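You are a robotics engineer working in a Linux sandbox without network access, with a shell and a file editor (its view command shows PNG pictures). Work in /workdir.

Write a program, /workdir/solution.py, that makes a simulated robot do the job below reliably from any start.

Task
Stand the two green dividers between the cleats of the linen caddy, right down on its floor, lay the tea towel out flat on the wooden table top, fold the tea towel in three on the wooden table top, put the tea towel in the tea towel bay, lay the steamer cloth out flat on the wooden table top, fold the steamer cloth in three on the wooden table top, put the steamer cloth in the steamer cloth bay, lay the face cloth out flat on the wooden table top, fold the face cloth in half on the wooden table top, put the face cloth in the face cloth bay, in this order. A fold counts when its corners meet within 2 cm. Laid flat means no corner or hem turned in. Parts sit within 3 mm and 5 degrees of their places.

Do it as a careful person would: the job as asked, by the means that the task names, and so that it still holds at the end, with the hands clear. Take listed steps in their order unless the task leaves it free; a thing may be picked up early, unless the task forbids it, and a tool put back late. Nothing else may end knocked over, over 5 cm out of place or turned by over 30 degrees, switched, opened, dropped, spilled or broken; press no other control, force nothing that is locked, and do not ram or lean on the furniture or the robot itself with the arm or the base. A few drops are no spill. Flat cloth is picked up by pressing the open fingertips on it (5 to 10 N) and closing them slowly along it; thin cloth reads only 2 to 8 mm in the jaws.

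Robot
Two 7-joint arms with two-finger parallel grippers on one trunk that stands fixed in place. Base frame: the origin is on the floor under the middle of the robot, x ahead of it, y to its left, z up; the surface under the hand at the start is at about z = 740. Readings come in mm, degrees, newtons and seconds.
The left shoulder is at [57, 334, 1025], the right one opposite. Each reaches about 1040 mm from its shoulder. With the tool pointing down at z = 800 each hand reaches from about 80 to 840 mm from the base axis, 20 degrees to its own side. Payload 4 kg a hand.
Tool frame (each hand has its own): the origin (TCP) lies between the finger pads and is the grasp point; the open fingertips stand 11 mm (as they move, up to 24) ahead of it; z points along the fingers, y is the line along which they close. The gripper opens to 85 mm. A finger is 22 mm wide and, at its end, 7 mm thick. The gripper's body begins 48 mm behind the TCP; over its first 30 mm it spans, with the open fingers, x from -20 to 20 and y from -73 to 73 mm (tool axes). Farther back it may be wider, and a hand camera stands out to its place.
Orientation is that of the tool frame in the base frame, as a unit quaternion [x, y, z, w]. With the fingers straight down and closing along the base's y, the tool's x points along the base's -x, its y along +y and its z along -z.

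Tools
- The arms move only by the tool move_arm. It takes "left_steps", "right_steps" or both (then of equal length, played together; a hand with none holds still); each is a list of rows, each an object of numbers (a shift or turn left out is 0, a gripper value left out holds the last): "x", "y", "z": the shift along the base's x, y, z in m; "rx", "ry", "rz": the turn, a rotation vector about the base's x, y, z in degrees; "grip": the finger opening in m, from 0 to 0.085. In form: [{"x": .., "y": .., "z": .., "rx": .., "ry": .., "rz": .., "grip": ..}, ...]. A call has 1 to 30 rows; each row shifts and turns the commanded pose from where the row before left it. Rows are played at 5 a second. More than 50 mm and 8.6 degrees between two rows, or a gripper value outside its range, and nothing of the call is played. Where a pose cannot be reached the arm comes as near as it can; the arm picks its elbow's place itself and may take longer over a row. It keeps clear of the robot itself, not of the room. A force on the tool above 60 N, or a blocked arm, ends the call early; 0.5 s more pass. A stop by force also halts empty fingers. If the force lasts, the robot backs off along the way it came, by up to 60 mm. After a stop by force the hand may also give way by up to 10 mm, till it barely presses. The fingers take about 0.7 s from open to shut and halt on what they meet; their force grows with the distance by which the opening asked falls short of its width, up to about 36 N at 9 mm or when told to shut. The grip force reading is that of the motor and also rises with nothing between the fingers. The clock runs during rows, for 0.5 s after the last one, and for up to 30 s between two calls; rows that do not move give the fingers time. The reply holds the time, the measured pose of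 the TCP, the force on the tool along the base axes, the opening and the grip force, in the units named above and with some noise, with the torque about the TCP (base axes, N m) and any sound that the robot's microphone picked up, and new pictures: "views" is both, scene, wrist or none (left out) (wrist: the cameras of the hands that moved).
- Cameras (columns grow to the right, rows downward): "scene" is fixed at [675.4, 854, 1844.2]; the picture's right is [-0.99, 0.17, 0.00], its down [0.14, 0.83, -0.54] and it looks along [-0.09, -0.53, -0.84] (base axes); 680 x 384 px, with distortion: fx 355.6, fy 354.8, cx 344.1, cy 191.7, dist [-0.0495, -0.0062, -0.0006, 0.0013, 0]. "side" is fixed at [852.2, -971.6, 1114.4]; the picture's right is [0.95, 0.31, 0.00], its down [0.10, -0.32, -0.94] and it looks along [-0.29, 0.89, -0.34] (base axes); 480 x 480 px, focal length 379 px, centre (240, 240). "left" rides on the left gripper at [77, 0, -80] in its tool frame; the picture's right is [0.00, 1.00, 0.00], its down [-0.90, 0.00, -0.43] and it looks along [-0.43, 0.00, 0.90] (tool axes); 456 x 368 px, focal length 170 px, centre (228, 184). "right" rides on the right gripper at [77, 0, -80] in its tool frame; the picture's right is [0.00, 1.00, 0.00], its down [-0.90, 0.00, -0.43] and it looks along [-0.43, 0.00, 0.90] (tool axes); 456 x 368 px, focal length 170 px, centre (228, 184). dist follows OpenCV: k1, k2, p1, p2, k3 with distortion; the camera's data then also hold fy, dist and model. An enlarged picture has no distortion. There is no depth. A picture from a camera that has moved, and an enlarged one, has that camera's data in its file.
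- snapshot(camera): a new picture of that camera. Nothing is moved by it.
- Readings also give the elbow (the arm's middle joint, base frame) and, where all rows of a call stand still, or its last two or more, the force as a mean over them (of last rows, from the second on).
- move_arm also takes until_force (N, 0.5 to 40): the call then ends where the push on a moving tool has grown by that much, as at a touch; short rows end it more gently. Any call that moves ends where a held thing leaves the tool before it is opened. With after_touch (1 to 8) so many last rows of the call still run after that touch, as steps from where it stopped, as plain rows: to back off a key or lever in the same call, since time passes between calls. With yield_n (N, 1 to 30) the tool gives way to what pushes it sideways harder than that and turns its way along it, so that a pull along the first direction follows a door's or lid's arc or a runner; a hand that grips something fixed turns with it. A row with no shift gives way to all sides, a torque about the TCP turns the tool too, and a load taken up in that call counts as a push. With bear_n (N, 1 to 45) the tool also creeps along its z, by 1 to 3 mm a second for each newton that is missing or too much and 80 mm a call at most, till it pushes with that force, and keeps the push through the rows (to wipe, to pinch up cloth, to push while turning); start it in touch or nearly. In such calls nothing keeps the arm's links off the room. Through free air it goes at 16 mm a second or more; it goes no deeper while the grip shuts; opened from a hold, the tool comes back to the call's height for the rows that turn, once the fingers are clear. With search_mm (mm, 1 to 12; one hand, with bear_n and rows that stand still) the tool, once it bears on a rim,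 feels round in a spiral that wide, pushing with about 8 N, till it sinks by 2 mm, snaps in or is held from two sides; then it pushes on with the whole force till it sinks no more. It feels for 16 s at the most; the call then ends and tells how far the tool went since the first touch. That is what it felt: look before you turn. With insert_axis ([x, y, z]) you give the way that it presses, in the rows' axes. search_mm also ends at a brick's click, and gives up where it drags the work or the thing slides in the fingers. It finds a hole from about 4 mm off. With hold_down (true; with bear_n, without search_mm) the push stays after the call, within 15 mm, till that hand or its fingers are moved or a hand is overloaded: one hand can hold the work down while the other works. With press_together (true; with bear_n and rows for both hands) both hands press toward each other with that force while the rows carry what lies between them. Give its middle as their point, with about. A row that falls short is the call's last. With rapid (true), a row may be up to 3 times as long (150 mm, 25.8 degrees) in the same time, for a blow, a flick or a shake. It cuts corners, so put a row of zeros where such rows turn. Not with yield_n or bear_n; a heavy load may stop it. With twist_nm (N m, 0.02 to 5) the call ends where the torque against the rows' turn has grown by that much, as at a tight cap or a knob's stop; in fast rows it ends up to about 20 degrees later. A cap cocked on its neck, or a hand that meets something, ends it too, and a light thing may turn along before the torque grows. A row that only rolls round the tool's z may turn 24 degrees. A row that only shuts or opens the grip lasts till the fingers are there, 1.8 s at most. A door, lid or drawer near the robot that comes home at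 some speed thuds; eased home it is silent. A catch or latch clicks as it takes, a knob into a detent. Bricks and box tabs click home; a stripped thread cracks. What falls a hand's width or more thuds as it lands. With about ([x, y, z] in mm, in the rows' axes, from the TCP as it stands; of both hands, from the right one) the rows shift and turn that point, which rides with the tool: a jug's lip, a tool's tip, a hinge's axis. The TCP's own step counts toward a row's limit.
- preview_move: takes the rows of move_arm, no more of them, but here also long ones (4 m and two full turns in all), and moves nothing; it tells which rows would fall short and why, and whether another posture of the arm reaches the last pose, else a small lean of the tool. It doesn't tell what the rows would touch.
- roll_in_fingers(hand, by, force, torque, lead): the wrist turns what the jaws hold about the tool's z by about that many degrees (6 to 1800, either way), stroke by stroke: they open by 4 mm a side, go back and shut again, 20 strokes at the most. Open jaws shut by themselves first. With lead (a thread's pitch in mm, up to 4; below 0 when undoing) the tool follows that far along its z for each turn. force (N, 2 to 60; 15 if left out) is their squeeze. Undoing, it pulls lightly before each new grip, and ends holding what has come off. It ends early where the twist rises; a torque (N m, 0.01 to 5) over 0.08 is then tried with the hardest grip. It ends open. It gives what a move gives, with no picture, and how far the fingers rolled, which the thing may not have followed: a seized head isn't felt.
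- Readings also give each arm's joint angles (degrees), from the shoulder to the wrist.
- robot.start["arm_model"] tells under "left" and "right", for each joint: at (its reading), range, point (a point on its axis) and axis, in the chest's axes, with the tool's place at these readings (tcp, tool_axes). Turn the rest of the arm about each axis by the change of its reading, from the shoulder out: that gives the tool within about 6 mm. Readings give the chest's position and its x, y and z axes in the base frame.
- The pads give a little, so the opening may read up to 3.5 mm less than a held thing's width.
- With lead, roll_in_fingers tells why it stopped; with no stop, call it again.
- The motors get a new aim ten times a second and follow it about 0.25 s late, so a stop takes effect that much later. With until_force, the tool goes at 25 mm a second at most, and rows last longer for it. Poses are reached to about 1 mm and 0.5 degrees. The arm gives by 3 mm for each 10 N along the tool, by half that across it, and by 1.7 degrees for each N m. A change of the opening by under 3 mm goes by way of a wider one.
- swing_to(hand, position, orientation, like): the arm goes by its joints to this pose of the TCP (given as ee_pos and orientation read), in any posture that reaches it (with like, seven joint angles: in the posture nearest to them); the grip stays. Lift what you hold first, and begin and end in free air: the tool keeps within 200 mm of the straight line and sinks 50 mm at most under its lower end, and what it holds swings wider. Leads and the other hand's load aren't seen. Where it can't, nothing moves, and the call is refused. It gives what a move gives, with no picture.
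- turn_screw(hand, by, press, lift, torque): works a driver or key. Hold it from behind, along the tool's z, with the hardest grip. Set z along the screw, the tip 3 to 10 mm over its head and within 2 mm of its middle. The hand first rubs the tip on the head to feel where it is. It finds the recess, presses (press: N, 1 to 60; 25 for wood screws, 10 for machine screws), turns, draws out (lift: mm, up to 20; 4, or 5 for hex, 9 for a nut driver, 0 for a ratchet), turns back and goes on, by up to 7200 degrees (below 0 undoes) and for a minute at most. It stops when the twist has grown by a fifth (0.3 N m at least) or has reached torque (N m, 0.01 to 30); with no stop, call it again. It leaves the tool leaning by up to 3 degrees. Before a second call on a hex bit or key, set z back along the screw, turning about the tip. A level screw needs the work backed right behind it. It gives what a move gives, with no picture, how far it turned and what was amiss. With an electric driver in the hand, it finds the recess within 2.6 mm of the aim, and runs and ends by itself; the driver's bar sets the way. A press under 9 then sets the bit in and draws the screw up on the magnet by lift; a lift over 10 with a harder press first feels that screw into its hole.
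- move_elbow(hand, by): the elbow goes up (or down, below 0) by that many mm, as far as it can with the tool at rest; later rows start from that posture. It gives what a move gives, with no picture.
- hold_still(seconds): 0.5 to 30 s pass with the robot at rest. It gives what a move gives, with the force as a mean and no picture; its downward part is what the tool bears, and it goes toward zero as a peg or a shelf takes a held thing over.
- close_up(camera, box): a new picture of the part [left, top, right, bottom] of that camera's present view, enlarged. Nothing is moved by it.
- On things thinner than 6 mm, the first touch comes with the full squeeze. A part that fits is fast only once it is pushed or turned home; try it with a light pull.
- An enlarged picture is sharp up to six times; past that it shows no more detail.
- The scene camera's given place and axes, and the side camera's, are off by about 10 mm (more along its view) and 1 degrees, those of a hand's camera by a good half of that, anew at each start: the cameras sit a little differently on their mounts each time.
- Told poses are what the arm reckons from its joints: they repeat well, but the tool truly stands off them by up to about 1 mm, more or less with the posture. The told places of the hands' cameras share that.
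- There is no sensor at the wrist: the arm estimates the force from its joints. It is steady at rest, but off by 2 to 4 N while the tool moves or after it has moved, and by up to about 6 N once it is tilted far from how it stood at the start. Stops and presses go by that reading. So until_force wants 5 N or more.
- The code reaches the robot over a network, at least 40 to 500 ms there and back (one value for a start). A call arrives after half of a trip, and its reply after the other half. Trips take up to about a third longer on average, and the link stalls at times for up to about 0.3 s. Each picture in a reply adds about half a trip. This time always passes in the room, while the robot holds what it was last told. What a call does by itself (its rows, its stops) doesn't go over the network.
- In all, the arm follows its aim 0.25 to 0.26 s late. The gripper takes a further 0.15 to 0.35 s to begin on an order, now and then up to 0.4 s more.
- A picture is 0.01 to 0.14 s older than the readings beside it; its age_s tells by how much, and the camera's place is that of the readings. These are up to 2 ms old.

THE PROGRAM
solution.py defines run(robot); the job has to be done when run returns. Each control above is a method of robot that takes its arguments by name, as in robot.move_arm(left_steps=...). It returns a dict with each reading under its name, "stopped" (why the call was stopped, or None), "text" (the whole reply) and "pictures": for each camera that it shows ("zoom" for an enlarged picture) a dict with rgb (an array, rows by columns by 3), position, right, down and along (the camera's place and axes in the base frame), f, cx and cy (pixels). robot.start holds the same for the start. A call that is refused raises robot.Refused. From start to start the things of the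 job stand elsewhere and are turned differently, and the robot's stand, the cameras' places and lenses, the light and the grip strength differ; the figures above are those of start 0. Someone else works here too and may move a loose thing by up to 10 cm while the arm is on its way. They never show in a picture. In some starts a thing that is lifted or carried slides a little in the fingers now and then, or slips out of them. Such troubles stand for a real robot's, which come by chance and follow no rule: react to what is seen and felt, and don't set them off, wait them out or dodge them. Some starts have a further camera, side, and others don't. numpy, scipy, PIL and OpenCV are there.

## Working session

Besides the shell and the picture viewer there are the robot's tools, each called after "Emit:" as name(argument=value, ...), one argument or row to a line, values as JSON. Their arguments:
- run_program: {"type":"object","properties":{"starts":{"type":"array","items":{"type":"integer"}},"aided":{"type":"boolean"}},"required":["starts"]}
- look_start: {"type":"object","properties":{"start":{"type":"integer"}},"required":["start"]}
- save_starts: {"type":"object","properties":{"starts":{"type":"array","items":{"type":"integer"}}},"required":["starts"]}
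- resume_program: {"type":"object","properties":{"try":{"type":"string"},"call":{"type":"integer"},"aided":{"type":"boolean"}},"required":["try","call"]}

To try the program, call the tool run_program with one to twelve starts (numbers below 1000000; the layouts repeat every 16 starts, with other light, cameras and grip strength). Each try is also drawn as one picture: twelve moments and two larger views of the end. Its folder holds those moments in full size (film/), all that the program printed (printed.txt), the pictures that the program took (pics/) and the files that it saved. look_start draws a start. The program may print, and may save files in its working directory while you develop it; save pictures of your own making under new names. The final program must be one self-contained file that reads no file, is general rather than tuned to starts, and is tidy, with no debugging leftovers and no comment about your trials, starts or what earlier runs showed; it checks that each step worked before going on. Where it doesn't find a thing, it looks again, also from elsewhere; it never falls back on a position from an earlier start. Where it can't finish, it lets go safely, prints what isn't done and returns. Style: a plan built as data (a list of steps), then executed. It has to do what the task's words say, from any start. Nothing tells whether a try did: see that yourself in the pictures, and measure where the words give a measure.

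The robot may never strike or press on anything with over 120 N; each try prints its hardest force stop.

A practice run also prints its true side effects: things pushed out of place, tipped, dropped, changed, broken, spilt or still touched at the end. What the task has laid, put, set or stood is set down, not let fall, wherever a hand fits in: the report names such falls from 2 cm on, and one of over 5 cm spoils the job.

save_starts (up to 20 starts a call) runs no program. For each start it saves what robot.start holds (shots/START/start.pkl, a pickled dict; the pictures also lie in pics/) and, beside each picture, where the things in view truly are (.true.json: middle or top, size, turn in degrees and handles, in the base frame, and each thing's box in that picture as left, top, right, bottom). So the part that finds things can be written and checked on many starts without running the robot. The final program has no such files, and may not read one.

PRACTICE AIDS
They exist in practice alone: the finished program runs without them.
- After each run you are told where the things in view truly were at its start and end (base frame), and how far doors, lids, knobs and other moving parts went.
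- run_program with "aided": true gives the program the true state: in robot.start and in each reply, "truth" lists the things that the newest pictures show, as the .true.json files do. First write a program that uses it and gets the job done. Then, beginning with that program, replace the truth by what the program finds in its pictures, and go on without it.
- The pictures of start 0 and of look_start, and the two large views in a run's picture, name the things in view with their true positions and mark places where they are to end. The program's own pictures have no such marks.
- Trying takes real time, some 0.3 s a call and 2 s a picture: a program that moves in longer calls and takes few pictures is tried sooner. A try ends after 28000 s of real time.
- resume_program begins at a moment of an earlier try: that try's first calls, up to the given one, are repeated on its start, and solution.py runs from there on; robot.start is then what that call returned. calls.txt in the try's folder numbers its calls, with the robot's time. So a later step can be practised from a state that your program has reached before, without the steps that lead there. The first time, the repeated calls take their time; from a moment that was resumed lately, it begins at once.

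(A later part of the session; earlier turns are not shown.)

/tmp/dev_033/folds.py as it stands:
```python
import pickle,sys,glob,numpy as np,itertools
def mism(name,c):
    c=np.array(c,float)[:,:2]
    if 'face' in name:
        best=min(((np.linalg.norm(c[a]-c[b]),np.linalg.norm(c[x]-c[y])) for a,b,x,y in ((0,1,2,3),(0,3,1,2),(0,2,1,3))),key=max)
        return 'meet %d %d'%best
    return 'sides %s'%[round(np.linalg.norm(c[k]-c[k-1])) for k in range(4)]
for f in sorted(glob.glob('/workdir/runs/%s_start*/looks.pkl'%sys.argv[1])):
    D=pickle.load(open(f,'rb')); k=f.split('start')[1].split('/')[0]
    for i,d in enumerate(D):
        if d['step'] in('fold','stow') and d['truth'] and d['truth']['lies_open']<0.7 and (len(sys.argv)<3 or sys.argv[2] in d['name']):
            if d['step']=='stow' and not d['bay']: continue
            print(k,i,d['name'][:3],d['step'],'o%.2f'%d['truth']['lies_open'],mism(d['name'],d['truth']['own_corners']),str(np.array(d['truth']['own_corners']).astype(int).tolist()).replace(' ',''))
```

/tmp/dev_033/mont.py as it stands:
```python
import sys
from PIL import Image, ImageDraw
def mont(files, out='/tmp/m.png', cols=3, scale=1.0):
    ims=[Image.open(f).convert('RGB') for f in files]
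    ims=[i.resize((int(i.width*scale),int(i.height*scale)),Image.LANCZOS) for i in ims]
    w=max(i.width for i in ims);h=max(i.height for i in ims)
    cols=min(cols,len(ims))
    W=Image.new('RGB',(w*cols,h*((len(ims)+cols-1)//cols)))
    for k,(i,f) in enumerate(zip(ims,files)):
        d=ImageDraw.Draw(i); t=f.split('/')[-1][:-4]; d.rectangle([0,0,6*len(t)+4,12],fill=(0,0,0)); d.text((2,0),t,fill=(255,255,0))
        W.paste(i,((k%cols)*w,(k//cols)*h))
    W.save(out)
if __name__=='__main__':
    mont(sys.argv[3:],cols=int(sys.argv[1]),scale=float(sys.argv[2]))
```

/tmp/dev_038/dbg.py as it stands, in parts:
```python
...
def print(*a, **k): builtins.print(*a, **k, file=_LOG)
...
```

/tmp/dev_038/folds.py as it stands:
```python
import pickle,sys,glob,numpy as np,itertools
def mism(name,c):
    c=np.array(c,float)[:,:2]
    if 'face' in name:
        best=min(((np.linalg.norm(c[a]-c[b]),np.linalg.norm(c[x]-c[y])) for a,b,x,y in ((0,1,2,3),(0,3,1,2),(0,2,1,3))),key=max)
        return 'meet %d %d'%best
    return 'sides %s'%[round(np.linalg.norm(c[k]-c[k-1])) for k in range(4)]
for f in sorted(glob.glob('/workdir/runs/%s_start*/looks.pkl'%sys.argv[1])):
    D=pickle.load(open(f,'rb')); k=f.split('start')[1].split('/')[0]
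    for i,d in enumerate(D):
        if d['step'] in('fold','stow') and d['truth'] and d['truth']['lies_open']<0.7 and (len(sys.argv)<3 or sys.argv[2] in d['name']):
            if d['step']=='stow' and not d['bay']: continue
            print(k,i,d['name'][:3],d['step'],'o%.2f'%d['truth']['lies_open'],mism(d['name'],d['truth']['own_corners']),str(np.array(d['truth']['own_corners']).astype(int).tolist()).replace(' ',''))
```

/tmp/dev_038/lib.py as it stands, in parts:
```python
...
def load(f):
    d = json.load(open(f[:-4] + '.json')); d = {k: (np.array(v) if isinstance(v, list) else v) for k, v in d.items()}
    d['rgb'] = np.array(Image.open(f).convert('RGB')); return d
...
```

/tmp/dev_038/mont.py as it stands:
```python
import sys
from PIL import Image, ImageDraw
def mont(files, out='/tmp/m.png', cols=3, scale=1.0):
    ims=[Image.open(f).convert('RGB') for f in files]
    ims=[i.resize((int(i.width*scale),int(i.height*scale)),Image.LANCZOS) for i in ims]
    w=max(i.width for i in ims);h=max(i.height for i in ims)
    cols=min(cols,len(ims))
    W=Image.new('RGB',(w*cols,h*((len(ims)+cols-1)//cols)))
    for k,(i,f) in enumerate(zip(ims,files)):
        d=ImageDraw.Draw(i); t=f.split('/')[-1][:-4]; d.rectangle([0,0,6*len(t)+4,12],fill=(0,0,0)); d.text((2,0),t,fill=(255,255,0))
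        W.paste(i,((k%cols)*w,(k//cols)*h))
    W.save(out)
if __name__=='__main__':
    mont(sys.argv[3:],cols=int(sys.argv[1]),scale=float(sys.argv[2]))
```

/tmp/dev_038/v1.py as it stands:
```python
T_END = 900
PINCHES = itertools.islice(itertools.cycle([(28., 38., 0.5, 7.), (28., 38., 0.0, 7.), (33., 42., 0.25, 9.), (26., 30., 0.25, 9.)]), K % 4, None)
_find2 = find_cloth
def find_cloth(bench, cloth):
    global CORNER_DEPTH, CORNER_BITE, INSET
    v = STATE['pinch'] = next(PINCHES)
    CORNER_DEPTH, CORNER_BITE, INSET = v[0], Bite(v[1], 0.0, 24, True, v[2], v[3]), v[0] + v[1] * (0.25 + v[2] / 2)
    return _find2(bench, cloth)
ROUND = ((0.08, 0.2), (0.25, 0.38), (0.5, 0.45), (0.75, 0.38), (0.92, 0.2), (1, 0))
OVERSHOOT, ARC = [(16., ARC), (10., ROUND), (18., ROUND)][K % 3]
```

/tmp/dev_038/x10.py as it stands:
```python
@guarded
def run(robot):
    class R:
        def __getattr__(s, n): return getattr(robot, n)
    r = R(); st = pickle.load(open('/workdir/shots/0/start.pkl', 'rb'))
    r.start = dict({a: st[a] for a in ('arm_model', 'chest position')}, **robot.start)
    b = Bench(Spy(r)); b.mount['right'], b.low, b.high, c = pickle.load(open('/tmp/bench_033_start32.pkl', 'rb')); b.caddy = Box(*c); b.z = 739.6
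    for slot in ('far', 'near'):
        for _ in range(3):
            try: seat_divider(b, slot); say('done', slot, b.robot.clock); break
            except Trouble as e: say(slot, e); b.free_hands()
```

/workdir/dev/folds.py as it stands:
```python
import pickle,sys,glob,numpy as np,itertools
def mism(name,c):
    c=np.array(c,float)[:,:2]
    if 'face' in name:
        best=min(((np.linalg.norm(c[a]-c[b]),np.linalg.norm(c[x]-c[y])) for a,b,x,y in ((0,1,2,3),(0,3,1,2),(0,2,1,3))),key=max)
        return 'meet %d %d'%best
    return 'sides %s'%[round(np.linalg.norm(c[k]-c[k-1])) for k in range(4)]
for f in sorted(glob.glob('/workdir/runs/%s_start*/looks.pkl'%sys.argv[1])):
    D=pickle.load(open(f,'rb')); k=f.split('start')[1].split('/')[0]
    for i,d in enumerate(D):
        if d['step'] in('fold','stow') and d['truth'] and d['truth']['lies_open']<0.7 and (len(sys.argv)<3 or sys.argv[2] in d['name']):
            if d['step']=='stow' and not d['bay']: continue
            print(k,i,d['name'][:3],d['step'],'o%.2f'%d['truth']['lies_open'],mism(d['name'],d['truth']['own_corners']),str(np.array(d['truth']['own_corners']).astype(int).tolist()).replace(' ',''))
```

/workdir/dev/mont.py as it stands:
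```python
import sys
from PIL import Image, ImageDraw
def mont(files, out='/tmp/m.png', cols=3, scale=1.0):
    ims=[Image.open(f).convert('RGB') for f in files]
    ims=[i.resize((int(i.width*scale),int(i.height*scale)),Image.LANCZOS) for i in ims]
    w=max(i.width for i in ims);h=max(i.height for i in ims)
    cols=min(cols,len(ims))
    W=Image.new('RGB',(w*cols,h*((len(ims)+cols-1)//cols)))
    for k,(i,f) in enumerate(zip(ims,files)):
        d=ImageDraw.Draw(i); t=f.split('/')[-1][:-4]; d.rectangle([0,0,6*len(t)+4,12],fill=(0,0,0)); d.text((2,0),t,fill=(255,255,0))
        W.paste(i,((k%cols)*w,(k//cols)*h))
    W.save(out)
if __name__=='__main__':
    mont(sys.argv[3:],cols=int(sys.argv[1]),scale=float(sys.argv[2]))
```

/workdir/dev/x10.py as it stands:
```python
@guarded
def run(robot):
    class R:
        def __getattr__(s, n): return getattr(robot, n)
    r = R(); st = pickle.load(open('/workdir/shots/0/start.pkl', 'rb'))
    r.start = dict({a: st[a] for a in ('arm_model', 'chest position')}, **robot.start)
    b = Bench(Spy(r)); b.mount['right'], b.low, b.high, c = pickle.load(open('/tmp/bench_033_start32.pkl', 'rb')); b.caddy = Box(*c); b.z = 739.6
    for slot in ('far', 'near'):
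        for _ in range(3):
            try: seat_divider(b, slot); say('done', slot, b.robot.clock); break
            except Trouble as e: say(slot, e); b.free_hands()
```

```bash
cd /workdir; grep -n "" runs/038_start50/log.txt | sed -n '18,62p' | sed 's/ j\[[^]]*\]//g; s/real=[0-9]* //' | cut -c1-170
```

```text
18:  #30 t=58.6 move_arm 2  R [408.5, 49.1, 788.2] F[-0.6, -0.4, 0.9] o11.9/42
19:  #31 t=61.7 move_arm 14  R [510.6, -116.4, 849.6] F[-0.9, -1.2, 2.4] o0.0/34
20:     STOP stopped in row 12 (right hand): the held thing left the tool; the commanded pose is now the measured one
21:  #32 t=63.7 move_arm 3  R [510.2, -115.2, 919.8] F[-2.0, -0.8, 0.6] o29.9/0
22:TROUBLE Trouble 64 stand a divider between the far cleats the divider did not go down between the cleats
23:stand a divider between the far cleats: the divider did not go down between the cleats
24:  #33 t=65.7 move_arm 6  R [484.3, -225.4, 989.9] F[-0.8, -0.6, 0.4] o85.3/0
25:  #36 t=70.3 move_arm 14  R [446.5, 74.5, 1065.3] F[-1.7, -0.6, 1.3] o85.3/0
26:  #38 t=73.0 move_arm 8  R [414.6, 164.2, 951.5] F[-1.0, -0.6, 2.2] o85.3/0
27:  #41 t=75.8 move_arm 4  R [420.1, 172.0, 819.5] F[-1.2, 0.3, 1.2] o23.8/0
28:  #42 t=77.0 move_arm 2  R [420.6, 172.7, 815.7] F[0.0, -1.0, 2.0] o23.8/0
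29:  #44 t=79.2 move_arm 6 {'until_force': 7} R [420.7, 171.6, 788.5] F[-1.2, -0.3, 1.7] o23.8/0
30:  #45 t=80.3 move_arm 2  R [420.9, 172.1, 787.7] F[-1.5, -0.2, 1.2] o23.8/0
31:  #46 t=82.0 move_arm 2  R [420.9, 172.1, 787.9] F[-1.8, -0.4, 1.0] o11.9/42
32:  #47 t=85.1 move_arm 12  R [538.6, -161.6, 845.4] F[-4.4, -2.0, 4.4] o11.9/43
33:  #48 t=86.2 move_arm 2  R [539.5, -161.3, 844.1] F[-2.7, -1.2, 4.3] o11.9/42
34:  #49 t=87.3 move_arm 2  R [538.5, -161.9, 843.5] F[-1.7, -0.4, 3.0] o11.9/43
35:  #50 t=89.2 move_arm 11 {'until_force': 14} R [539.4, -162.8, 836.1] F[-2.5, -0.4, -0.5] o11.9/43
36:     STOP stopped in row 6 (right hand): the force on the tool changed by as much as was asked; the commanded pose now l
37:  #51 t=91.0 move_arm 5  R [553.0, -160.7, 851.1] F[-1.4, 0.2, -0.7] o11.9/43
38:  #52 t=93.9 move_arm 10  R [420.4, 172.4, 811.2] F[0.1, 0.1, -0.3] o11.9/43
39:  #53 t=95.8 move_arm 6 {'until_force': 9} R [421.0, 172.1, 787.3] F[-0.5, -0.6, 4.7] o11.9/43
40:  #54 t=97.9 move_arm 3  R [421.0, 172.1, 855.0] F[-0.8, -0.4, 0.2] o29.9/0
41:TROUBLE Trouble 98 stand a divider between the far cleats the divider did not go down between the cleats
42:stand a divider between the far cleats: the divider did not go down between the cleats
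43:  #55 t=101.2 move_arm 12  R [483.4, -226.1, 990.7] F[-0.6, -0.2, 1.9] o85.3/0
44:  #58 t=105.9 move_arm 14  R [447.4, 74.9, 1065.9] F[-1.6, -1.0, 2.2] o85.3/0
45:  #60 t=108.2 move_arm 6  R [414.7, 161.0, 950.6] F[-1.1, -0.4, 1.2] o85.3/0
46:  #63 t=111.0 move_arm 4  R [419.9, 172.0, 820.2] F[-0.4, 0.2, 0.5] o23.0/0
47:  #64 t=112.1 move_arm 2  R [419.9, 171.0, 815.8] F[-1.8, -0.2, 0.5] o23.0/0
48:  #65 t=113.2 move_arm 2  R [420.6, 172.1, 815.8] F[-1.3, -0.2, 0.4] o23.0/0
49:  #67 t=115.4 move_arm 6 {'until_force': 7} R [419.4, 171.6, 787.9] F[-1.0, 0.3, 1.4] o23.0/0
50:  #68 t=116.5 move_arm 2  R [420.3, 171.7, 788.4] F[-0.9, -0.3, 1.1] o23.0/0
51:  #69 t=118.3 move_arm 2  R [420.7, 171.7, 788.9] F[-1.0, -0.6, 0.8] o11.9/43
52:  #70 t=121.4 move_arm 12  R [538.7, -163.2, 845.0] F[-3.0, 0.1, 2.8] o11.9/43
53:  #71 t=122.5 move_arm 2  R [539.4, -162.5, 843.2] F[-3.0, -0.4, 2.9] o11.9/43
54:  #72 t=123.6 move_arm 2  R [539.3, -162.4, 843.6] F[-2.4, -0.6, 2.3] o11.9/43
55:  #73 t=126.1 move_arm 11 {'until_force': 14} R [538.6, -160.7, 834.1] F[-4.5, -1.9, 4.1] o11.9/43
56:     STOP stopped in row 9 (right hand): the force on the tool changed by as much as was asked; the commanded pose now l
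57:  #74 t=127.9 move_arm 5  R [554.2, -160.8, 850.1] F[-0.9, -0.1, -0.4] o11.9/42
58:  #75 t=130.6 move_arm 10  R [419.9, 174.3, 814.1] F[-1.0, -0.2, 1.1] o11.9/43
59:  #76 t=132.8 move_arm 6 {'until_force': 9} R [420.1, 169.8, 788.5] F[-2.0, 0.6, 1.4] o11.9/43
60:     STOP stopped in row 6 (right hand): the force on the tool changed by as much as was asked; the commanded pose now l
61:  #77 t=134.5 move_arm 3  R [419.2, 169.9, 858.1] F[-0.5, 1.3, 0.1] o29.9/0
62:TROUBLE Trouble 134 stand a divider between the far cleats the divider did not go down between the cleats
```

View /workdir/runs/038_start50/film.png

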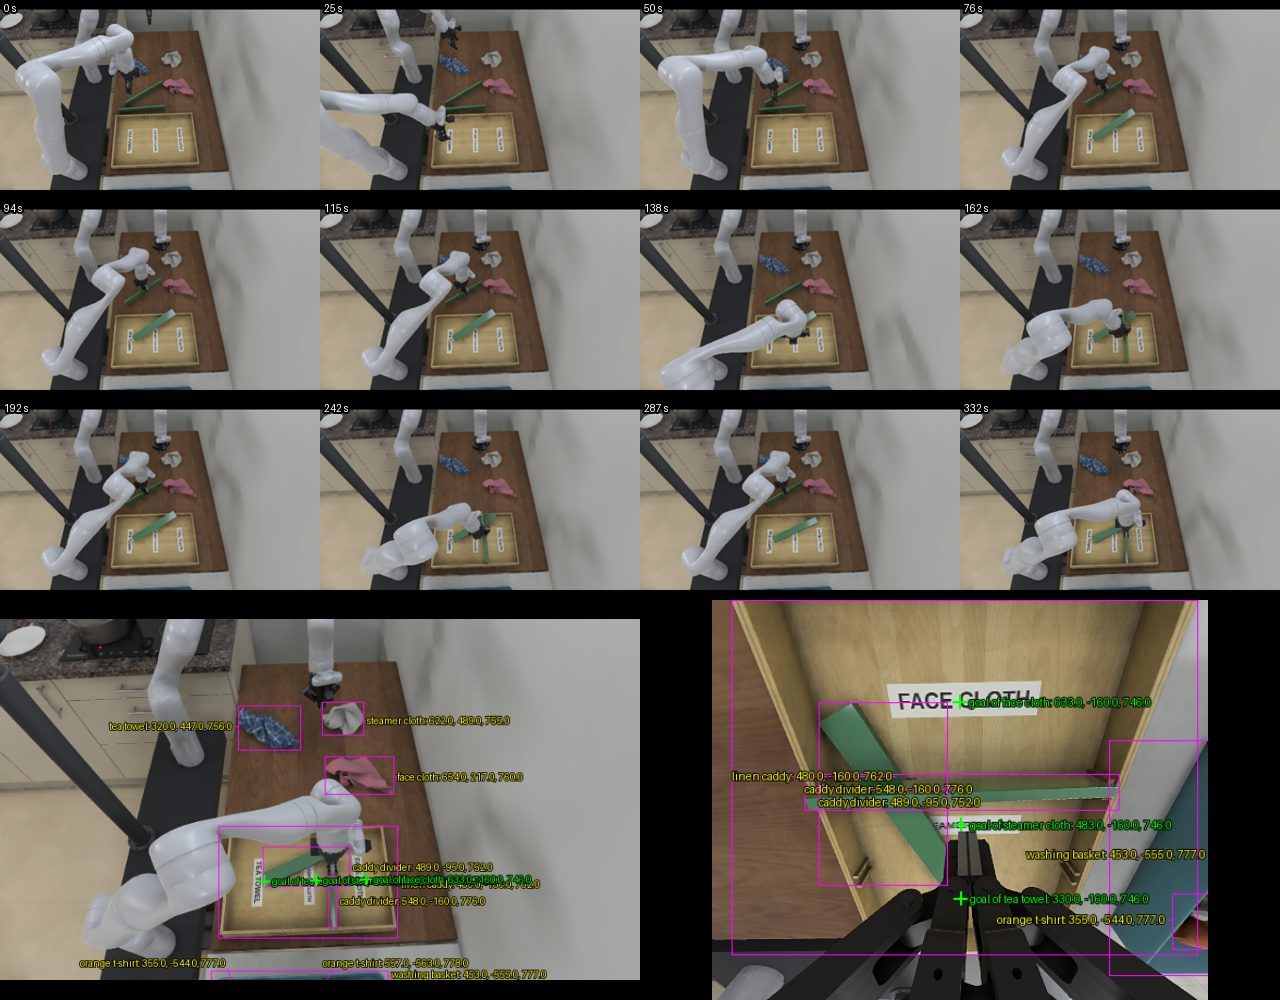

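```bash
cd /workdir; grep -n "" runs/038_start58/log.txt | sed -n '14,26p' | sed 's/ j\[[^]]*\]//g; s/real=[0-9]* //' | cut -c1-170; grep -B1 -A1 "left the tool" runs/038_start{60,62}/log.txt | sed 's/ j\[[^]]*\]//g; s/real=[0-9]* //' | cut -c1-190 | head -20; grep -B12 "TROUBLE Trouble 71" runs/038_start62/log.txt | sed 's/ j\[[^]]*\]//g; s/real=[0-9]* //' | cut -c1-170;  ls runs/038_start58/film; python3 dev/mont.py 3 0.6 runs/038_start58/film/*0[2-4]*.png
```

```text
14:  #25 t=51.0 move_arm 4  R [410.5, -63.6, 819.5] F[-0.7, -0.7, -1.1] o23.2/0
15:  #26 t=52.0 move_arm 2  R [410.7, -64.5, 816.3] F[-0.3, -0.6, -1.5] o23.2/0
16:  #27 t=53.1 move_arm 2  R [410.7, -63.7, 815.2] F[0.2, 0.1, -1.9] o23.2/0
17:  #28 t=54.1 move_arm 2  R [410.8, -63.5, 816.5] F[0.0, -0.2, -1.5] o23.2/0
18:  #30 t=56.3 move_arm 6 {'until_force': 7} R [410.4, -64.8, 787.6] F[-0.4, 0.1, -1.1] o23.2/0
19:  #31 t=57.3 move_arm 2  R [410.6, -63.2, 787.8] F[-0.7, -0.1, -1.0] o23.2/0
20:  #32 t=58.8 move_arm 2  R [410.5, -63.4, 787.7] F[0.9, 0.1, -0.7] o12.1/32
21:  #33 t=62.4 move_arm 15  R [539.8, -261.2, 843.9] F[-0.7, -0.6, -1.2] o0.0/25
22:  #34 t=63.2 move_arm 2  R [539.7, -261.1, 844.1] F[-0.2, 1.0, -1.1] o0.0/24
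23:     STOP stopped in row 1 (right hand): the held thing left the tool; the commanded pose is now the measured one
24:TROUBLE Trouble 63 stand a divider between the far cleats the arm did not get there: stopped in row 1 (right hand): the held thing left the tool; the commanded pose is
25:stand a divider between the far cleats: the arm did not get there: stopped in row 1 (right hand): the held thing left the tool; the commanded pose is now the measured 
26:  #35 t=65.3 move_arm 6  R [485.3, -325.0, 989.7] F[0.1, -0.3, 0.6] o85.2/0
  #30 t=52.5 move_arm 2  R [587.2, -52.3, 788.3] F[0.8, 0.1, -0.7] o12.2/36
  #31 t=55.9 move_arm 14  R [639.1, -263.9, 843.1] F[0.2, -1.1, -0.8] o12.2/36
  #32 t=56.9 move_arm 2  R [640.3, -263.1, 844.5] F[-0.5, -1.5, -2.1] o12.2/35
  #33 t=59.9 move_arm 12 {'until_force': 14} R [637.4, -260.1, 827.4] F[3.2, 1.0, 3.4] o12.2/36
  #34 t=61.7 move_arm 6 {'until_force': 14} R [651.0, -259.6, 818.1] F[2.3, 3.1, 1.7] o12.2/36
  #35 t=63.2 move_arm 7 {'until_force': 14} R [651.0, -259.8, 812.8] F[0.4, -0.5, 1.1] o12.2/36
     STOP stopped in row 5 (right hand): the force on the tool changed by as much as was asked; the commanded pose now l
  #36 t=65.0 move_arm 6  R [653.7, -262.2, 850.4] F[0.2, 0.2, -2.4] o12.2/36
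  #37 t=68.0 move_arm 12  R [588.4, -49.1, 828.7] F[-4.0, -3.8, 22.5] o12.2/35
  #38 t=69.5 move_arm 9 {'until_force': 9} R [590.0, -48.0, 820.2] F[0.1, 0.6, -1.7] o12.2/36
     STOP stopped in row 4 (right hand): the force on the tool changed by as much as was asked; the commanded pose now l
  #39 t=71.4 move_arm 3  R [590.9, -48.1, 891.5] F[0.8, -0.2, -1.2] o30.1/0
TROUBLE Trouble 71 stand a divider between the far cleats the divider did not go down between the cleats
00_0s.png
01_31s.png
02_62s.png
03_86s.png
04_109s.png
05_138s.png
06_162s.png
07_200s.png
08_250s.png
09_310s.png
10_386s.png
11_460s.png
```

View /workdir/runs/038_start58/film.png

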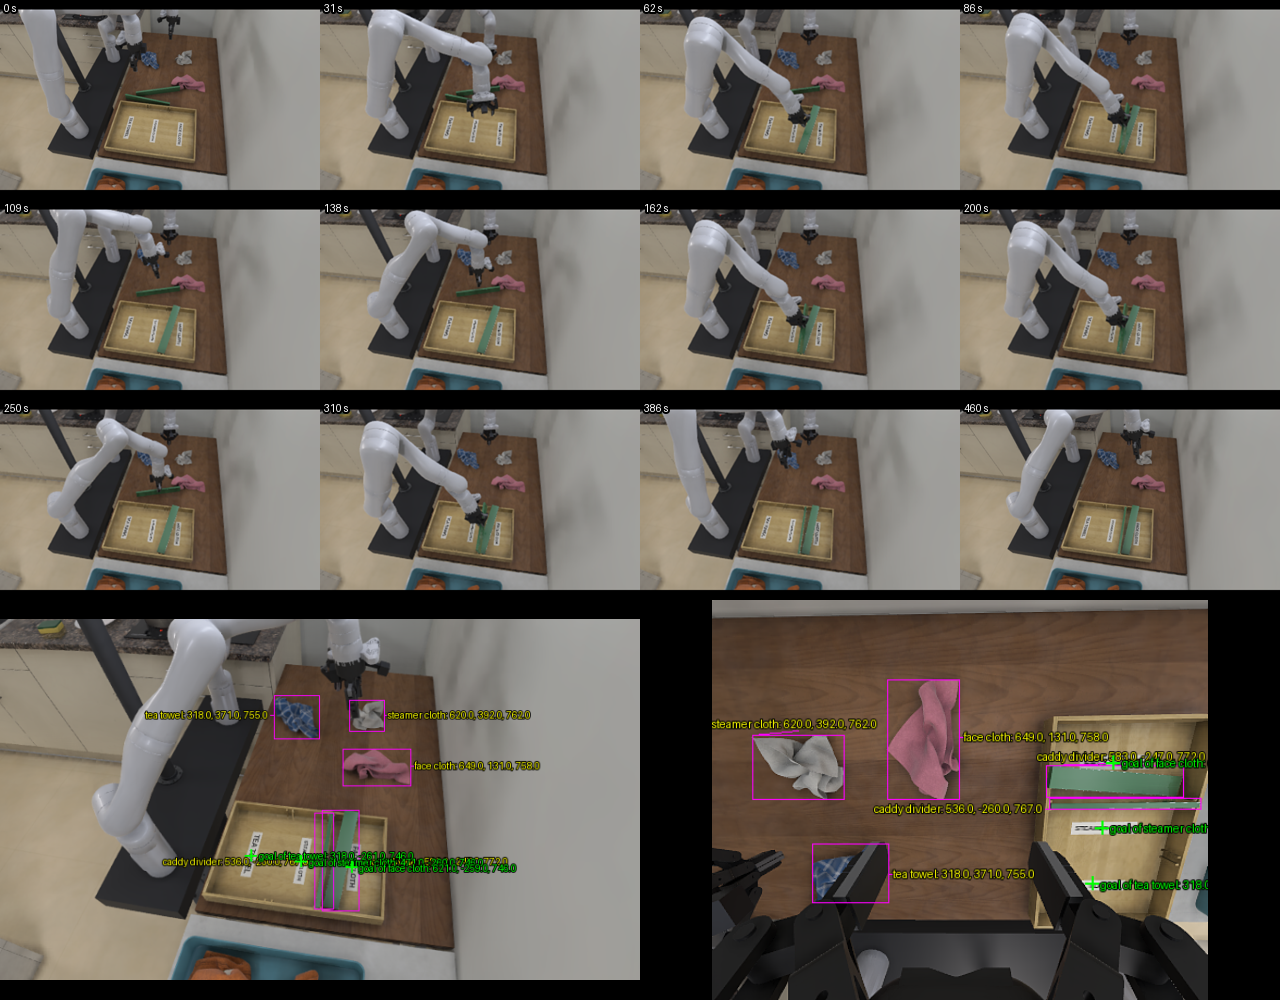

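```bash
cd /workdir; cat dev/stows.py; python3 dev/stows.py 038 | cut -c1-220; python3 dev/foldstat.py 038; sed -n 1,60p dev/looks.py
```

```text
import pickle,sys,glob,numpy as np,re
for f in sorted(glob.glob('/workdir/runs/%s_start*/log.txt'%sys.argv[1])):
    L=open(f).read().split('\n'); k=f.split('start')[1].split('/')[0]; last=''
    for i,l in enumerate(L):
        if l.startswith('LOOK'): last=l; 
        if l.startswith('OPEN stow'):
            st=[x for x in L[:i] if x.startswith('STROKE')][-1]
            nt=[x for x in L[i:] if x.startswith('NOTE')][:1]
            print(k,last.split()[1],last.split()[3][:3],re.search(r'sides \[[^]]*\]',last).group(0),l[10:],nt[0][10:] if nt else '',st[12:].replace(' ',''))
39 10 tea sides [124. 262. 123. 261.] [3.3, 8.1]  [(3.3, 27), (7.8, 26)] [('right',[499.0,-2.0],-86,4),('left',[483.0,210.0],-86,4)]turn-4end[462.-258.]cost33
39 18 tea sides [130. 261. 118. 261.] [3.3, 4.1]  [(3.0, 28), (3.0, 28)] [('right',[498.0,-21.0],-89,4),('left',[493.0,189.0],-89,4)]turn-1end[459.-257.]cost32
39 28 tea sides [125. 261. 132. 263.] [6.3, 3.3]  [(3.0, 28), (3.3, 28)] [('right',[501.0,-5.0],-88,4),('left',[496.0,206.0],-88,4)]turn-2end[463.-257.]cost33
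39 37 ste sides [ 91. 256.  88. 262.] [3.0, 8.5]  [(2.2, 27), (8.1, 22)] [('left',[576.0,201.0],-89,4),('right',[580.0,-11.0],-89,4)]turn-1end[566.-257.]cost32
45 9 tea sides [143. 262. 123. 257.] [2.4, 10.5]  [(2.4, 25), (9.9, 25)] [('right',[505.0,31.0],-85,4),('left',[485.0,242.0],-85,4)]turn-5end[408.-208.]cost34
49 8 ste sides [ 90. 259.  91. 258.] [3.6, 3.6]  [(2.3, 31), (3.3, 30)] [('right',[486.0,130.0],91,4),('left',[484.0,339.0],91,4)]turn-1end[550.-110.]cost33
49 18 fac sides [128. 253. 129. 249.] [6.3, 11.6]  [(5.0, 30), (11.2, 25)] [('left',[407.0,343.0],94,4),('right',[420.0,144.0],94,4)]turn-4end[647.-110.]cost33
49 31 fac sides [128. 252. 130. 253.] [6.3, 11.6]  [(5.0, 30), (11.2, 26)] [('left',[411.0,342.0],92,4),('right',[417.0,138.0],92,4)]turn-2end[647.-110.]cost33
52 7 ste sides [ 90. 254.  90. 259.] [8.0, 4.0]  [(7.7, 27), (3.2, 29)] [('left',[581.0,188.0],-93,4),('right',[570.0,-21.0],-93,4)]turn3end[565.-258.]cost33
52 17 ste sides [ 87. 260.  82. 254.] [3.5, 2.4]  [(3.5, 30), (2.4, 30)] [('left',[571.0,202.0],-91,4),('right',[570.0,-3.0],-91,4)]turn1end[570.-257.]cost32
52 39 ste sides [ 81. 262.  80. 253.] [2.4, 3.5]  [(1.9, 30), (2.9, 29)] [('left',[569.0,217.0],-87,4),('right',[578.0,14.0],-87,4)]turn-2end[570.-257.]cost33
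56 23 fac sides [130. 252. 127. 252.] [6.4, 6.0]  [(4.8, 42), (5.2, 41)] [('left',[428.0,203.0],-96,4),('right',[409.0,2.0],-96,4)]turn5end[699.-258.]cost111
59 18 fac sides [129. 253. 128. 252.] [4.9, 5.9]  [(4.3, 43), (4.9, 44)] [('left',[412.0,285.0],89,4),('right',[409.0,83.0],89,4)]turn1end[596.-160.]cost33
59 31 fac sides [127. 252. 128. 247.] [5.9, 5.6]  [(4.3, 44), (4.9, 44)] [('left',[404.0,289.0],89,4),('right',[401.0,92.0],89,4)]turn1end[596.-159.]cost33
60 12 tea sides [132. 260. 133. 260.] [3.2, 4.3]  [(3.2, 22), (3.2, 23)] [('right',[488.0,66.0],-91,4),('left',[490.0,276.0],-91,4)]turn0end[467.-157.]cost34
60 20 ste sides [ 76. 267.  95. 256.] [9.9, 4.3]  [(9.7, 22), (2.4, 22)] [('right',[496.0,103.0],90,4),('left',[494.0,320.0],90,4)]turn0end[592.-157.]cost34
62 8 fac sides [126. 254. 129. 250.] [7.7, 7.0]  [(7.0, 28), (4.8, 36)] [('left',[404.0,252.0],-91,4),('right',[401.0,52.0],-91,4)]turn5end[713.-204.]cost110
fac 49.16 L  248  244 | bottom hem moved -123 -127 | hem-hem   10    5 | outline beyond bottom hem  115  119 | behind top hem    4    5 | sideways    6    4
fac 49.29 L  248  249 | bottom hem moved -120 -131 | hem-hem   14    8 | outline beyond bottom hem  114  118 | behind top hem    2    4 | sideways    2    1
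fac 56.21 L  242  248 | bottom hem moved -125 -120 | hem-hem    5   11 | outline beyond bottom hem  115  114 | behind top hem    6    5 | sideways   -3    2
fac 56.5  L  246  246 | bottom hem moved -111  -85 | hem-hem   11   37 | outline beyond bottom hem   91   82 | behind top hem    8    5 | sideways   -6   -6
fac 59.16 L  246  247 | bottom hem moved -130 -133 | hem-hem    7    6 | outline beyond bottom hem  118  119 | behind top hem    4    4 | sideways    1    0
fac 59.29 L  246  245 | bottom hem moved -128 -123 | hem-hem    3    4 | outline beyond bottom hem  120  118 | behind top hem    6    4 | sideways    2   -2
fac 62.25 L  246  247 | bottom hem moved -125 -131 | hem-hem   12  -14 | outline beyond bottom hem  115  122 | behind top hem    3   15 | sideways    9    9
fac 62.6  L  246  239 | bottom hem moved -127 -112 | hem-hem    8    6 | outline beyond bottom hem  116  114 | behind top hem    5    6 | sideways    0    1
ste 39.35 L  248  254 | bottom hem moved    7   -1 | hem-hem   72   64 | outline beyond bottom hem   14   10 | behind top hem    5   14 | sideways   -3   -2
ste 49.6  L  251  251 | bottom hem moved   -2    4 | hem-hem   64   71 | outline beyond bottom hem   18   15 | behind top hem   10    4 | sideways    1    0
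ste 52.15 L  251  250 | bottom hem moved    6    0 | hem-hem   83   76 | outline beyond bottom hem   -2    7 | behind top hem    6   -2 | sideways   -2   -1
ste 52.37 L  246  248 | bottom hem moved    4    9 | hem-hem   64   78 | outline beyond bottom hem    6    1 | behind top hem   11    2 | sideways    3   -4
ste 52.5  L  247  256 | bottom hem moved   -2   -1 | hem-hem   70   79 | outline beyond bottom hem   14   12 | behind top hem    6   -1 | sideways    6   -2
ste 60.18 L  255  246 | bottom hem moved   14    8 | hem-hem   83   67 | outline beyond bottom hem   -2   -1 | behind top hem   14    9 | sideways   -8  -20
tea 39.16 L  375  378 | bottom hem moved   -3   -1 | hem-hem  117  121 | outline beyond bottom hem   -5   -2 | behind top hem    6   10 | sideways   -1   -6
tea 39.26 L  379  378 | bottom hem moved   -6    1 | hem-hem  106  123 | outline beyond bottom hem   11   -1 | behind top hem   15    3 | sideways   10   -2
tea 39.8  L  379  377 | bottom hem moved   10   -4 | hem-hem  122  118 | outline beyond bottom hem   -3   -3 | behind top hem    5   10 | sideways  -10   -4
tea 45.7  L  375  385 | bottom hem moved    8   -4 | hem-hem  115  138 | outline beyond bottom hem    3    5 | behind top hem    5    1 | sideways  -12  -11
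tea 60.10 L  382  380 | bottom hem moved  -11   -7 | hem-hem  115  116 | outline beyond bottom hem   10   10 | behind top hem    7    7 | sideways    4   -4
exec(open('/workdir/dev/lib.py').read())
def shape_of(d):
    cl=[c for c in CLOTHS if c.name==d['name']][0]
    class B: caddy=Box(*d['caddy'])
    p=Plan(View(d['pic'],d['mount']), d['low'], d['high']-0.4, d['z']+cl.thickness, 0.8)
    if d.get('bay'): return cl, Shape(p, max(itertools.islice(blobs(fabric(p, cl)), 4), key=lambda m: (m & p.inside(bay_of(B,cl).corners())).sum()))
    return cl, cloth_on_table(B, p, cl)
def draw(d, tag, size=270, half=240):
    cl,s=shape_of(d); m=(s.outline.min(0)+s.outline.max(0))/2; cell=2*half/size
    v=View(d['pic'],d['mount']); p=Plan(v,m-half,m+half,d['z']+cl.thickness,cell/2)
    im=cv2.resize(p.rgb[::-1,::-1],(size,size),interpolation=cv2.INTER_AREA).copy()
    P=lambda xy: tuple(np.int32(np.round((m+half-np.asarray(xy)[:2])[::-1]/cell)).tolist())
    if d['truth']:
        for q in d['truth']['own_corners']: cv2.circle(im,P(q),4,(255,0,0))
    for acts,op,res in d['acts']:
        for (h,xy,inw),r in zip(acts,res):
            col=(0,255,0) if r>0.5 else (255,255,0)
            cv2.line(im,P(xy),P(xy-inw*max(op,5)),col,1); cv2.circle(im,P(xy),2,col,-1); cv2.putText(im,'%s%.1f'%(h[0],r),P(xy+(6,-6)),0,0.35,col)
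    cv2.putText(im,'%s a%.2f o%.2f f%d'%(tag,s.area/cl.length/cl.width,d['truth']['lies_open'] if d['truth'] else 0,turned_in(s)[0][0]),(2,10),0,0.38,(255,255,255))
    cv2.putText(im,'%d,%d'%tuple(m),(2,size-4),0,0.35,(255,255,255))
    return im
if __name__=='__main__':
    ims=[]; size=int(os.environ.get('S',250)); half=int(os.environ.get('H',240))
    for a in sys.argv[2:]:
        r,*rest=a.split(':'); D=pickle.load(open('/workdir/runs/%s_start%s/looks.pkl'%tuple(r.split('/')),'rb'))
        ks=range(len(D)) if not rest else [k for part in rest[0].split(',') for k in (range(int(part.split('-')[0]),min(len(D),int(part.split('-')[-1])+1)))]
        ims+=[draw(D[k],'%s.%d'%(r.split('/')[1],k),size,half) for k in ks]
    show(ims,int(sys.argv[1]))
```

```bash
cd /workdir; python3 dev/folds.py 038 | grep stow; S=200 H=170 python3 dev/looks.py 6 038/39:11,19,29,38 038/49:9,19 038/52:18,40 038/56:24 038/60:13,21 038/62:9; grep -h "LOOK.*stow" runs/038_start*/log.txt | awk '{print $2,$4,$6,$7,$8,$9,$10,$11,$12,$13}' | head -0
```

```text
39 19 tea stow o0.37 sides [127, 230, 131, 247] [[480,-137,772],[484,-367,768],[353,-377,770],[353,-130,754]]
39 29 tea stow o0.38 sides [146, 251, 125, 240] [[346,-378,752],[363,-128,761],[488,-137,775],[492,-377,757]]
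39 38 ste stow o0.36 sides [106, 226, 82, 251] [[523,-149,753],[531,-375,752],[611,-394,747],[629,-144,747]]
49 9 ste stow o0.33 sides [49, 255, 72, 244] [[525,28,748],[502,-226,747],[574,-226,773],[573,18,769]]
49 19 fac stow o0.48 meet 20 5 [[739,-193,749],[722,-205,754],[694,37,770],[689,38,757]]
52 18 ste stow o0.36 sides [248, 106, 249, 59] [[634,-377,748],[528,-386,757],[540,-137,760],[599,-131,748]]
52 40 ste stow o0.34 sides [245, 93, 255, 61] [[548,-130,752],[641,-135,759],[613,-388,747],[553,-375,774]]
56 24 fac stow o0.31 meet 14 14 [[721,-129,749],[729,-377,749],[719,-387,757],[723,-143,762]]
60 13 tea stow o0.35 sides [136, 256, 122, 244] [[360,-34,753],[372,-290,749],[494,-280,766],[496,-36,764]]
60 21 ste stow o0.32 sides [218, 100, 234, 87] [[615,-50,757],[524,-91,756],[611,-308,779],[542,-255,747]]
62 9 fac stow o0.28 meet 11 10 [[731,-51,749],[739,-287,749],[743,-277,755],[720,-52,757]]
```

View /tmp/m.png

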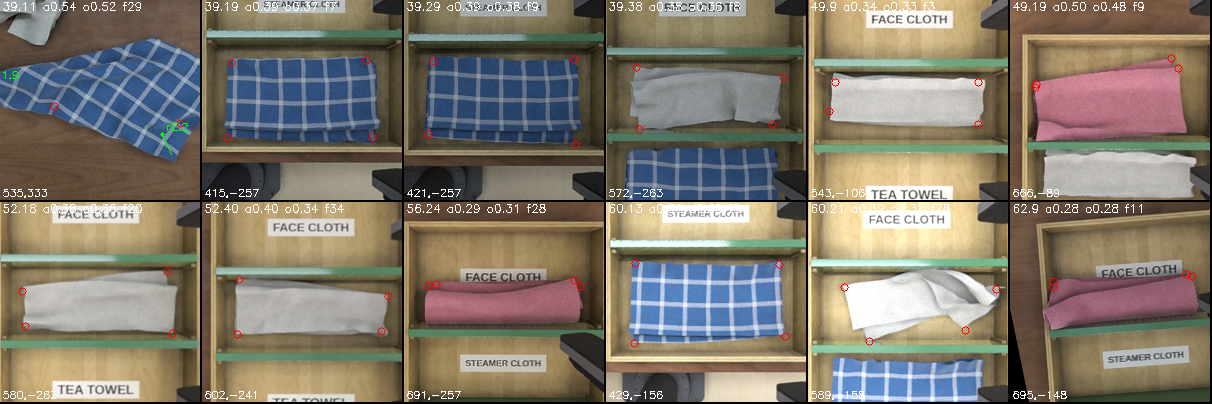

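```bash
cd /workdir; ls -la --time-style=+%H:%M dev/[exrv]*.py | awk '{print $5,$6,$7}' | tr '\n' ';'; for f in dev/e[1-8].py dev/x*.py dev/r1.py dev/v1.py; do echo "--- $f: $(grep -h '^def ' $f | cut -c5-60 | tr '\n' ' ')"; done; grep -n -i "stow\|bay" dev/e[1-8].py dev/x[5-9].py dev/x10.py dev/old_p5_cloth.py | cut -c1-200 | head -30; cat dev/x12.py
```

```text
1332 18:51 dev/e1.py;1424 18:54 dev/e2.py;1255 19:02 dev/e3.py;7620 19:08 dev/e4.py;12906 19:34 dev/e5.py;2652 19:54 dev/e6.py;3812 20:20 dev/e7.py;2740 20:31 dev/e8.py;155 02:07 dev/ed.py;3129 20:56 dev/r1.py;3931 02:36 dev/r2.py;988 23:39 dev/rs.py;587 00:51 dev/v1.py;116 04:40 dev/v2.py;601 03:56 dev/x10.py;1624 04:19 dev/x11.py;349 04:24 dev/x12.py;1184 04:24 dev/x13.py;10814 19:54 dev/x5.py;1255 20:31 dev/x7.py;1232 01:55 dev/x8.py;650 02:44 dev/x9.py;--- dev/e1.py: run(robot): 
--- dev/e2.py: run(robot): 
--- dev/e3.py: run(robot): 
--- dev/e4.py: stance(a, hand, xy, z, closing, yaws=None): twist(a, h, P): travel(a, goals, z=880, speed=250): up(P, dz, grip=None): return Pose(P.pos + dz * UP, P.rot pinch(a, poses, w, high=8, step=6): dividers(robot, a): look(robot, a, xy): hang_lay(robot, a, name, k, start, end, L): exposed(robot, name): spread(robot, a, name, i, j, near, edge, W, L): run(robot): 
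--- dev/e5.py: truth_of(robot, name, tag=''): look(b, name, tag): play(b, frames, speed=200, **k): options(b, hand, xy, inward, turn=0): one_hand(b, name, k, start, end): exposure(robot, name): area(b, cl): release(b, frame, u, style, z=3): two_hand(b, name, var): is_flat(robot, name): edge_pinch(b, A, B, n, var, inset=12, side=13, opening=3 fold(b, name, A, B, n, travel, var, under): outline(robot, name): stow(b, name, var): main(robot, K): run(robot): 
--- dev/e6.py: corner_pinch(b, A, B, n, close, a, s, opening, still, he run(robot): 
--- dev/e7.py: tipz(g): return math.sqrt(57 ** 2 - (g / 2 - 6) ** 2) -  best_pair(b, xys, ins): touch(b, hands, force): spread(b, ps, wide, force): smooth(b, ps, wide=44, force=5): run(robot): 
--- dev/e8.py: leaning(b, hand, xy, z, yaw, inward, tilt, grip=None): wedge(b, ps, opening, tilt, force=7, height=9): run(robot): 
--- dev/x10.py: run(robot): 
--- dev/x11.py: stow_test(b, cloth, edge=2, ease=16, pics=True, press=6) 
--- dev/x12.py: run(robot): 
--- dev/x13.py: pinch_test(b, cloth, corner, variants): 
--- dev/x5.py: truth_of(robot, name, tag=''): look(b, name, tag): play(b, frames, speed=200, **k): options(b, hand, xy, inward, turn=0): one_hand(b, name, k, start, end): exposure(robot, name): area(b, cl): release(b, frame, u, style, z=3): two_hand(b, name, var): is_flat(robot, name): edge_pinch(b, A, B, n, var, inset=12, side=13, opening=3 fold(b, name, A, B, n, travel, var, under): outline(robot, name): stow(b, name, var): 
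--- dev/x7.py: tipz(g): return math.sqrt(57 ** 2 - (g / 2 - 6) ** 2) -  best_pair(b, xys, ins): touch(b, hands, force): spread(b, ps, wide, force): smooth(b, ps, wide=44, force=5): 
--- dev/x8.py: run(robot): 
--- dev/x9.py: hem_candidates(shape, cloth, likely, on_diagonal): run(robot): 
--- dev/r1.py: truth_line(robot, name): find_cloth(bench, cloth, place=None): stroke(self, openings, height, force): stretch(self, station, most): attempt(tag, n, f, *a): main(robot, K): run(robot): 
--- dev/v1.py: find_cloth(bench, cloth): 
dev/e5.py:142:def stow(b, name, var):
dev/e5.py:150:    end = b.caddy.point((cl.bay, 0)) + u * (L / 2 - 22); start = end - u * (L - 45)
dev/e5.py:160:    b.travel({'left': b.rest('left'), 'right': b.camera_over('right', b.caddy.point((cl.bay, 0)), 300)})
dev/e5.py:161:    b.view('right'); truth_of(robot, name, 'stowed')
dev/e5.py:193:    stow(b, name, var)
dev/e7.py:50:    bay = b.caddy.point((cl.bay, 0))
dev/e7.py:52:    play(b, [G(bay, 100), G(bay, 16)], 150); tipshot(b); truth_of(robot, name, 'in')
dev/e7.py:55:    b.travel({'left': b.rest('left'), 'right': b.camera_over('right', bay, 300)})
dev/e7.py:56:    b.view('right', np.insert(Box(bay, 0, (300, 340)).corners(), 2, b.z, 1)); truth_of(robot, name, 'stowed')
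dev/e8.py:29:    bay = b.caddy.point((cl.bay, 0)); free = 83 - min(inner, opening + 7) / 2 - 10
dev/e8.py:30:    play(b, [G(mid - 15 * u, 50), G(mid - 30 * u, 140), G(bay - 30 * u, 140)], 150); tipshot(b); truth_of(robot, name, 'lifted')
dev/e8.py:31:    play(b, [G(bay - 30 * u, 6 + free + 4), G(bay - 20 * u, 6 + free * 0.85), G(bay + 10 * u, 6 + free * 0.5), G(bay + 22 * u, 14)], 80); tipshot(b); truth_of(robot, name, 'in')
dev/e8.py:32:    play(b, [G(bay + 22 * u, 14, 20.), G(bay + 25 * u, 15), G(bay + 25 * u, 80)], 100)
dev/e8.py:33:    b.travel({'left': b.rest('left'), 'right': b.camera_over('right', bay, 300)})
dev/e8.py:34:    b.view('right', np.insert(Box(bay, 0, (200, 300)).corners(), 2, b.z, 1)); truth_of(robot, name, 'stowed')
dev/x5.py:142:def stow(b, name, var):
dev/x5.py:150:    end = b.caddy.point((cl.bay, 0)) + u * (L / 2 - 22); start = end - u * (L - 45)
dev/x5.py:160:    b.travel({'left': b.rest('left'), 'right': b.camera_over('right', b.caddy.point((cl.bay, 0)), 300)})
dev/x5.py:161:    b.view('right'); truth_of(robot, name, 'stowed')
dev/old_p5_cloth.py:5:Cloth = namedtuple("Cloth", "colour width length thickness layers bay")
@guarded
def run(robot):
    b, cloth = resumed(robot, '033/41', 1)
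    c = min(pickle.load(open('/workdir/runs/033_start41/looks.pkl', 'rb'))[1]['truth']['own_corners'], key=lambda c: c[0] + c[1])[:2]
    pinch_test(b, cloth, np.array(c), [(15, 44., 0, 9., 0), (15, 44., 0, 14., 0), (15, 60., 0, 9., 0), (15, 44., 40, 9., 0), (-6, 48., 0, 9., 4)])
```

```bash
cd /workdir; sed -n 142,162p dev/e5.py | cut -c1-220; sed -n 36,58p dev/e7.py | cut -c1-220; python3 - <<'EOF'
import json
d=json.load(open('/workdir/shots/0/pics/000_scene.true.json'))
for t in d['things']:
    if t['name'] in('tea towel','tea towel bay','face cloth'): print(t)
print({k:v for k,v in d.items() if k!='things'})
EOF
```

```text
def stow(b, name, var):
    robot = b.robot; cl = CLOTHS[name]
    near, far, n, L = outline(robot, name)
    edge, n = (far, -n) if var['edge'] == 'far' else (near, n)
    ps = edge_pinch(b, *edge, n, dict(var, close=var['carry'], still=0), inset=var['inset'], side=var['side'], opening=var['open'], layers=cl.layers, cl=cl)
    robot.zoom('scene', at(edge.mean(0), b.z), 170); truth_of(robot, name, 'pinched')
    mid = (ps['left'].xy + ps['right'].xy) / 2; gap = length(ps['left'].xy - ps['right'].xy) - 2
    u = -V(np.sign(n[0]), 0); turn = wrap(heading(-u) - heading(n))
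    end = b.caddy.point((cl.bay, 0)) + u * (L / 2 - 22); start = end - u * (L - 45)
    def F(xy, z, share=1.0):
        e = bearing(90 - turn * (1 - share))
        return {h: (at(xy + s * e * gap / 2, b.z + z), ps[h].yaw + share * turn, None) for h, s in (('left', 1), ('right', -1))}
    play(b, [F(mid + n * L * 0.3, L * 0.5, 0), F(mid + n * L * 0.6, L + 60, 0.3), F(start, L + 60), F(start, L + 5)], 150)
    robot.zoom('scene', at(start, b.z + 60), 200); truth_of(robot, name, 'carried')
    play(b, [F(start + (end - start) * s, 6 + z) for s, z in ((0.1, L - 30), (0.5, L * 0.55), (0.9, L * 0.2), (1, cl.layers * cl.thickness + 4))], 100)
    f = F(end, 0)
    G = lambda z, g=None: {h: (at(f[h][0][:2], b.z + 6 + z), f[h][1], g) for h in f}
    play(b, [G(cl.layers * cl.thickness + 2), G(cl.layers * cl.thickness + 2, 34.), G(90)], 100)
    b.travel({'left': b.rest('left'), 'right': b.camera_over('right', b.caddy.point((cl.bay, 0)), 300)})
    b.view('right'); truth_of(robot, name, 'stowed')
def main(robot, K):
    run_ = 2 * L / 3 - 16 - 16; ell = run_ / 2
    F = lambda s, z, g=None: {h: (at(p.xy + n * (16 + s), b.z + z), p.yaw, g) for h, p in ps.items()}
    play(b, [F(0.2 * run_, 0.45 * ell), F(0.4 * run_, 0.8 * ell), F(0.6 * run_, 0.8 * ell), F(0.85 * run_, 0.4 * ell + 4), F(0.97 * run_, 16), F(run_, 9)], 120)
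    tipshot(b); truth_of(robot, name, 'landed')
    play(b, [F(run_, 9, 12.), F(run_ + 6, 10, 24.), F(run_ + 20, 12), F(run_ + 24, 5)], 40)
    tipshot(b); truth_of(robot, name, 'pressed')
    play(b, [F(run_ + 24, 60)])
    look(b, name, 'folded')
    near, far, n, W = outline(robot, name); ends = sorted([(near[i] + far[np.argmin(np.abs(far[:, 1] - near[i][1]))]) / 2 for i in (0, 1)], key=lambda p: -p[1])
    e = unit(ends[0] - ends[1])
    ps = best_pair(b, [ends[0] - 32 * e, ends[1] + 32 * e], [-e, e])
    pinch(b, ps, 44, 12, 1.0); say('HELD', [b.arms.opening(h) for h in HANDS]); tipshot(b); truth_of(robot, name, 'pinched')
    mid = (ends[0] + ends[1]) / 2; gap = length(tips_of(b.arms.aim['left']) - tips_of(b.arms.aim['right']))
    G = lambda xy, z, g=None: {h: (at(xy + s * Y * gap / 2, b.z + z), ps[h].yaw, g) for h, s in (('left', 1), ('right', -1))}
    bay = b.caddy.point((cl.bay, 0))
    play(b, [G(mid, 100)], 120); tipshot(b); robot.zoom('scene', at(mid, b.z + 80), 170); truth_of(robot, name, 'lifted')
    play(b, [G(bay, 100), G(bay, 16)], 150); tipshot(b); truth_of(robot, name, 'in')
    touch(b, HANDS, 5); spread(b, ps, 44, 5); tipshot(b)
    b.arms.move({h: raised(b.arms.aim[h], 80) for h in HANDS})
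    b.travel({'left': b.rest('left'), 'right': b.camera_over('right', bay, 300)})
    b.view('right', np.insert(Box(bay, 0, (300, 340)).corners(), 2, b.z, 1)); truth_of(robot, name, 'stowed')
{'name': 'tea towel', 'centre': [402.0, 385.0, 756.0], 'corners': [[536.0, 284.0, 741.0], [360.0, 509.0, 759.0], [336.0, 493.0, 758.0], [434.0, 277.0, 746.0]], 'top_z': 797.0, 'own_corners': [[360.0, 509.0, 759.0], [326.0, 453.0, 741.0], [536.0, 284.0, 741.0], [403.0, 390.0, 768.0]], 'lies_open': 0.26, 'box': [355, 215, 427, 275]}
{'name': 'tea towel bay', 'top': [434.0, -260.0, 746.0], 'size': [300.0, 165.0], 'yaw': -90.0}
{'name': 'face cloth', 'centre': [764.0, 107.0, 757.0], 'corners': [[860.0, 47.0, 782.0], [809.0, 192.0, 744.0], [662.0, 142.0, 751.0], [847.0, 4.0, 743.0]], 'top_z': 784.0, 'own_corners': [[705.0, 182.0, 743.0], [727.0, 60.0, 743.0], [847.0, 4.0, 743.0], [809.0, 192.0, 744.0]], 'lies_open': 0.34, 'box': [258, 169, 314, 211]}
{'time_s': 0.0}
```

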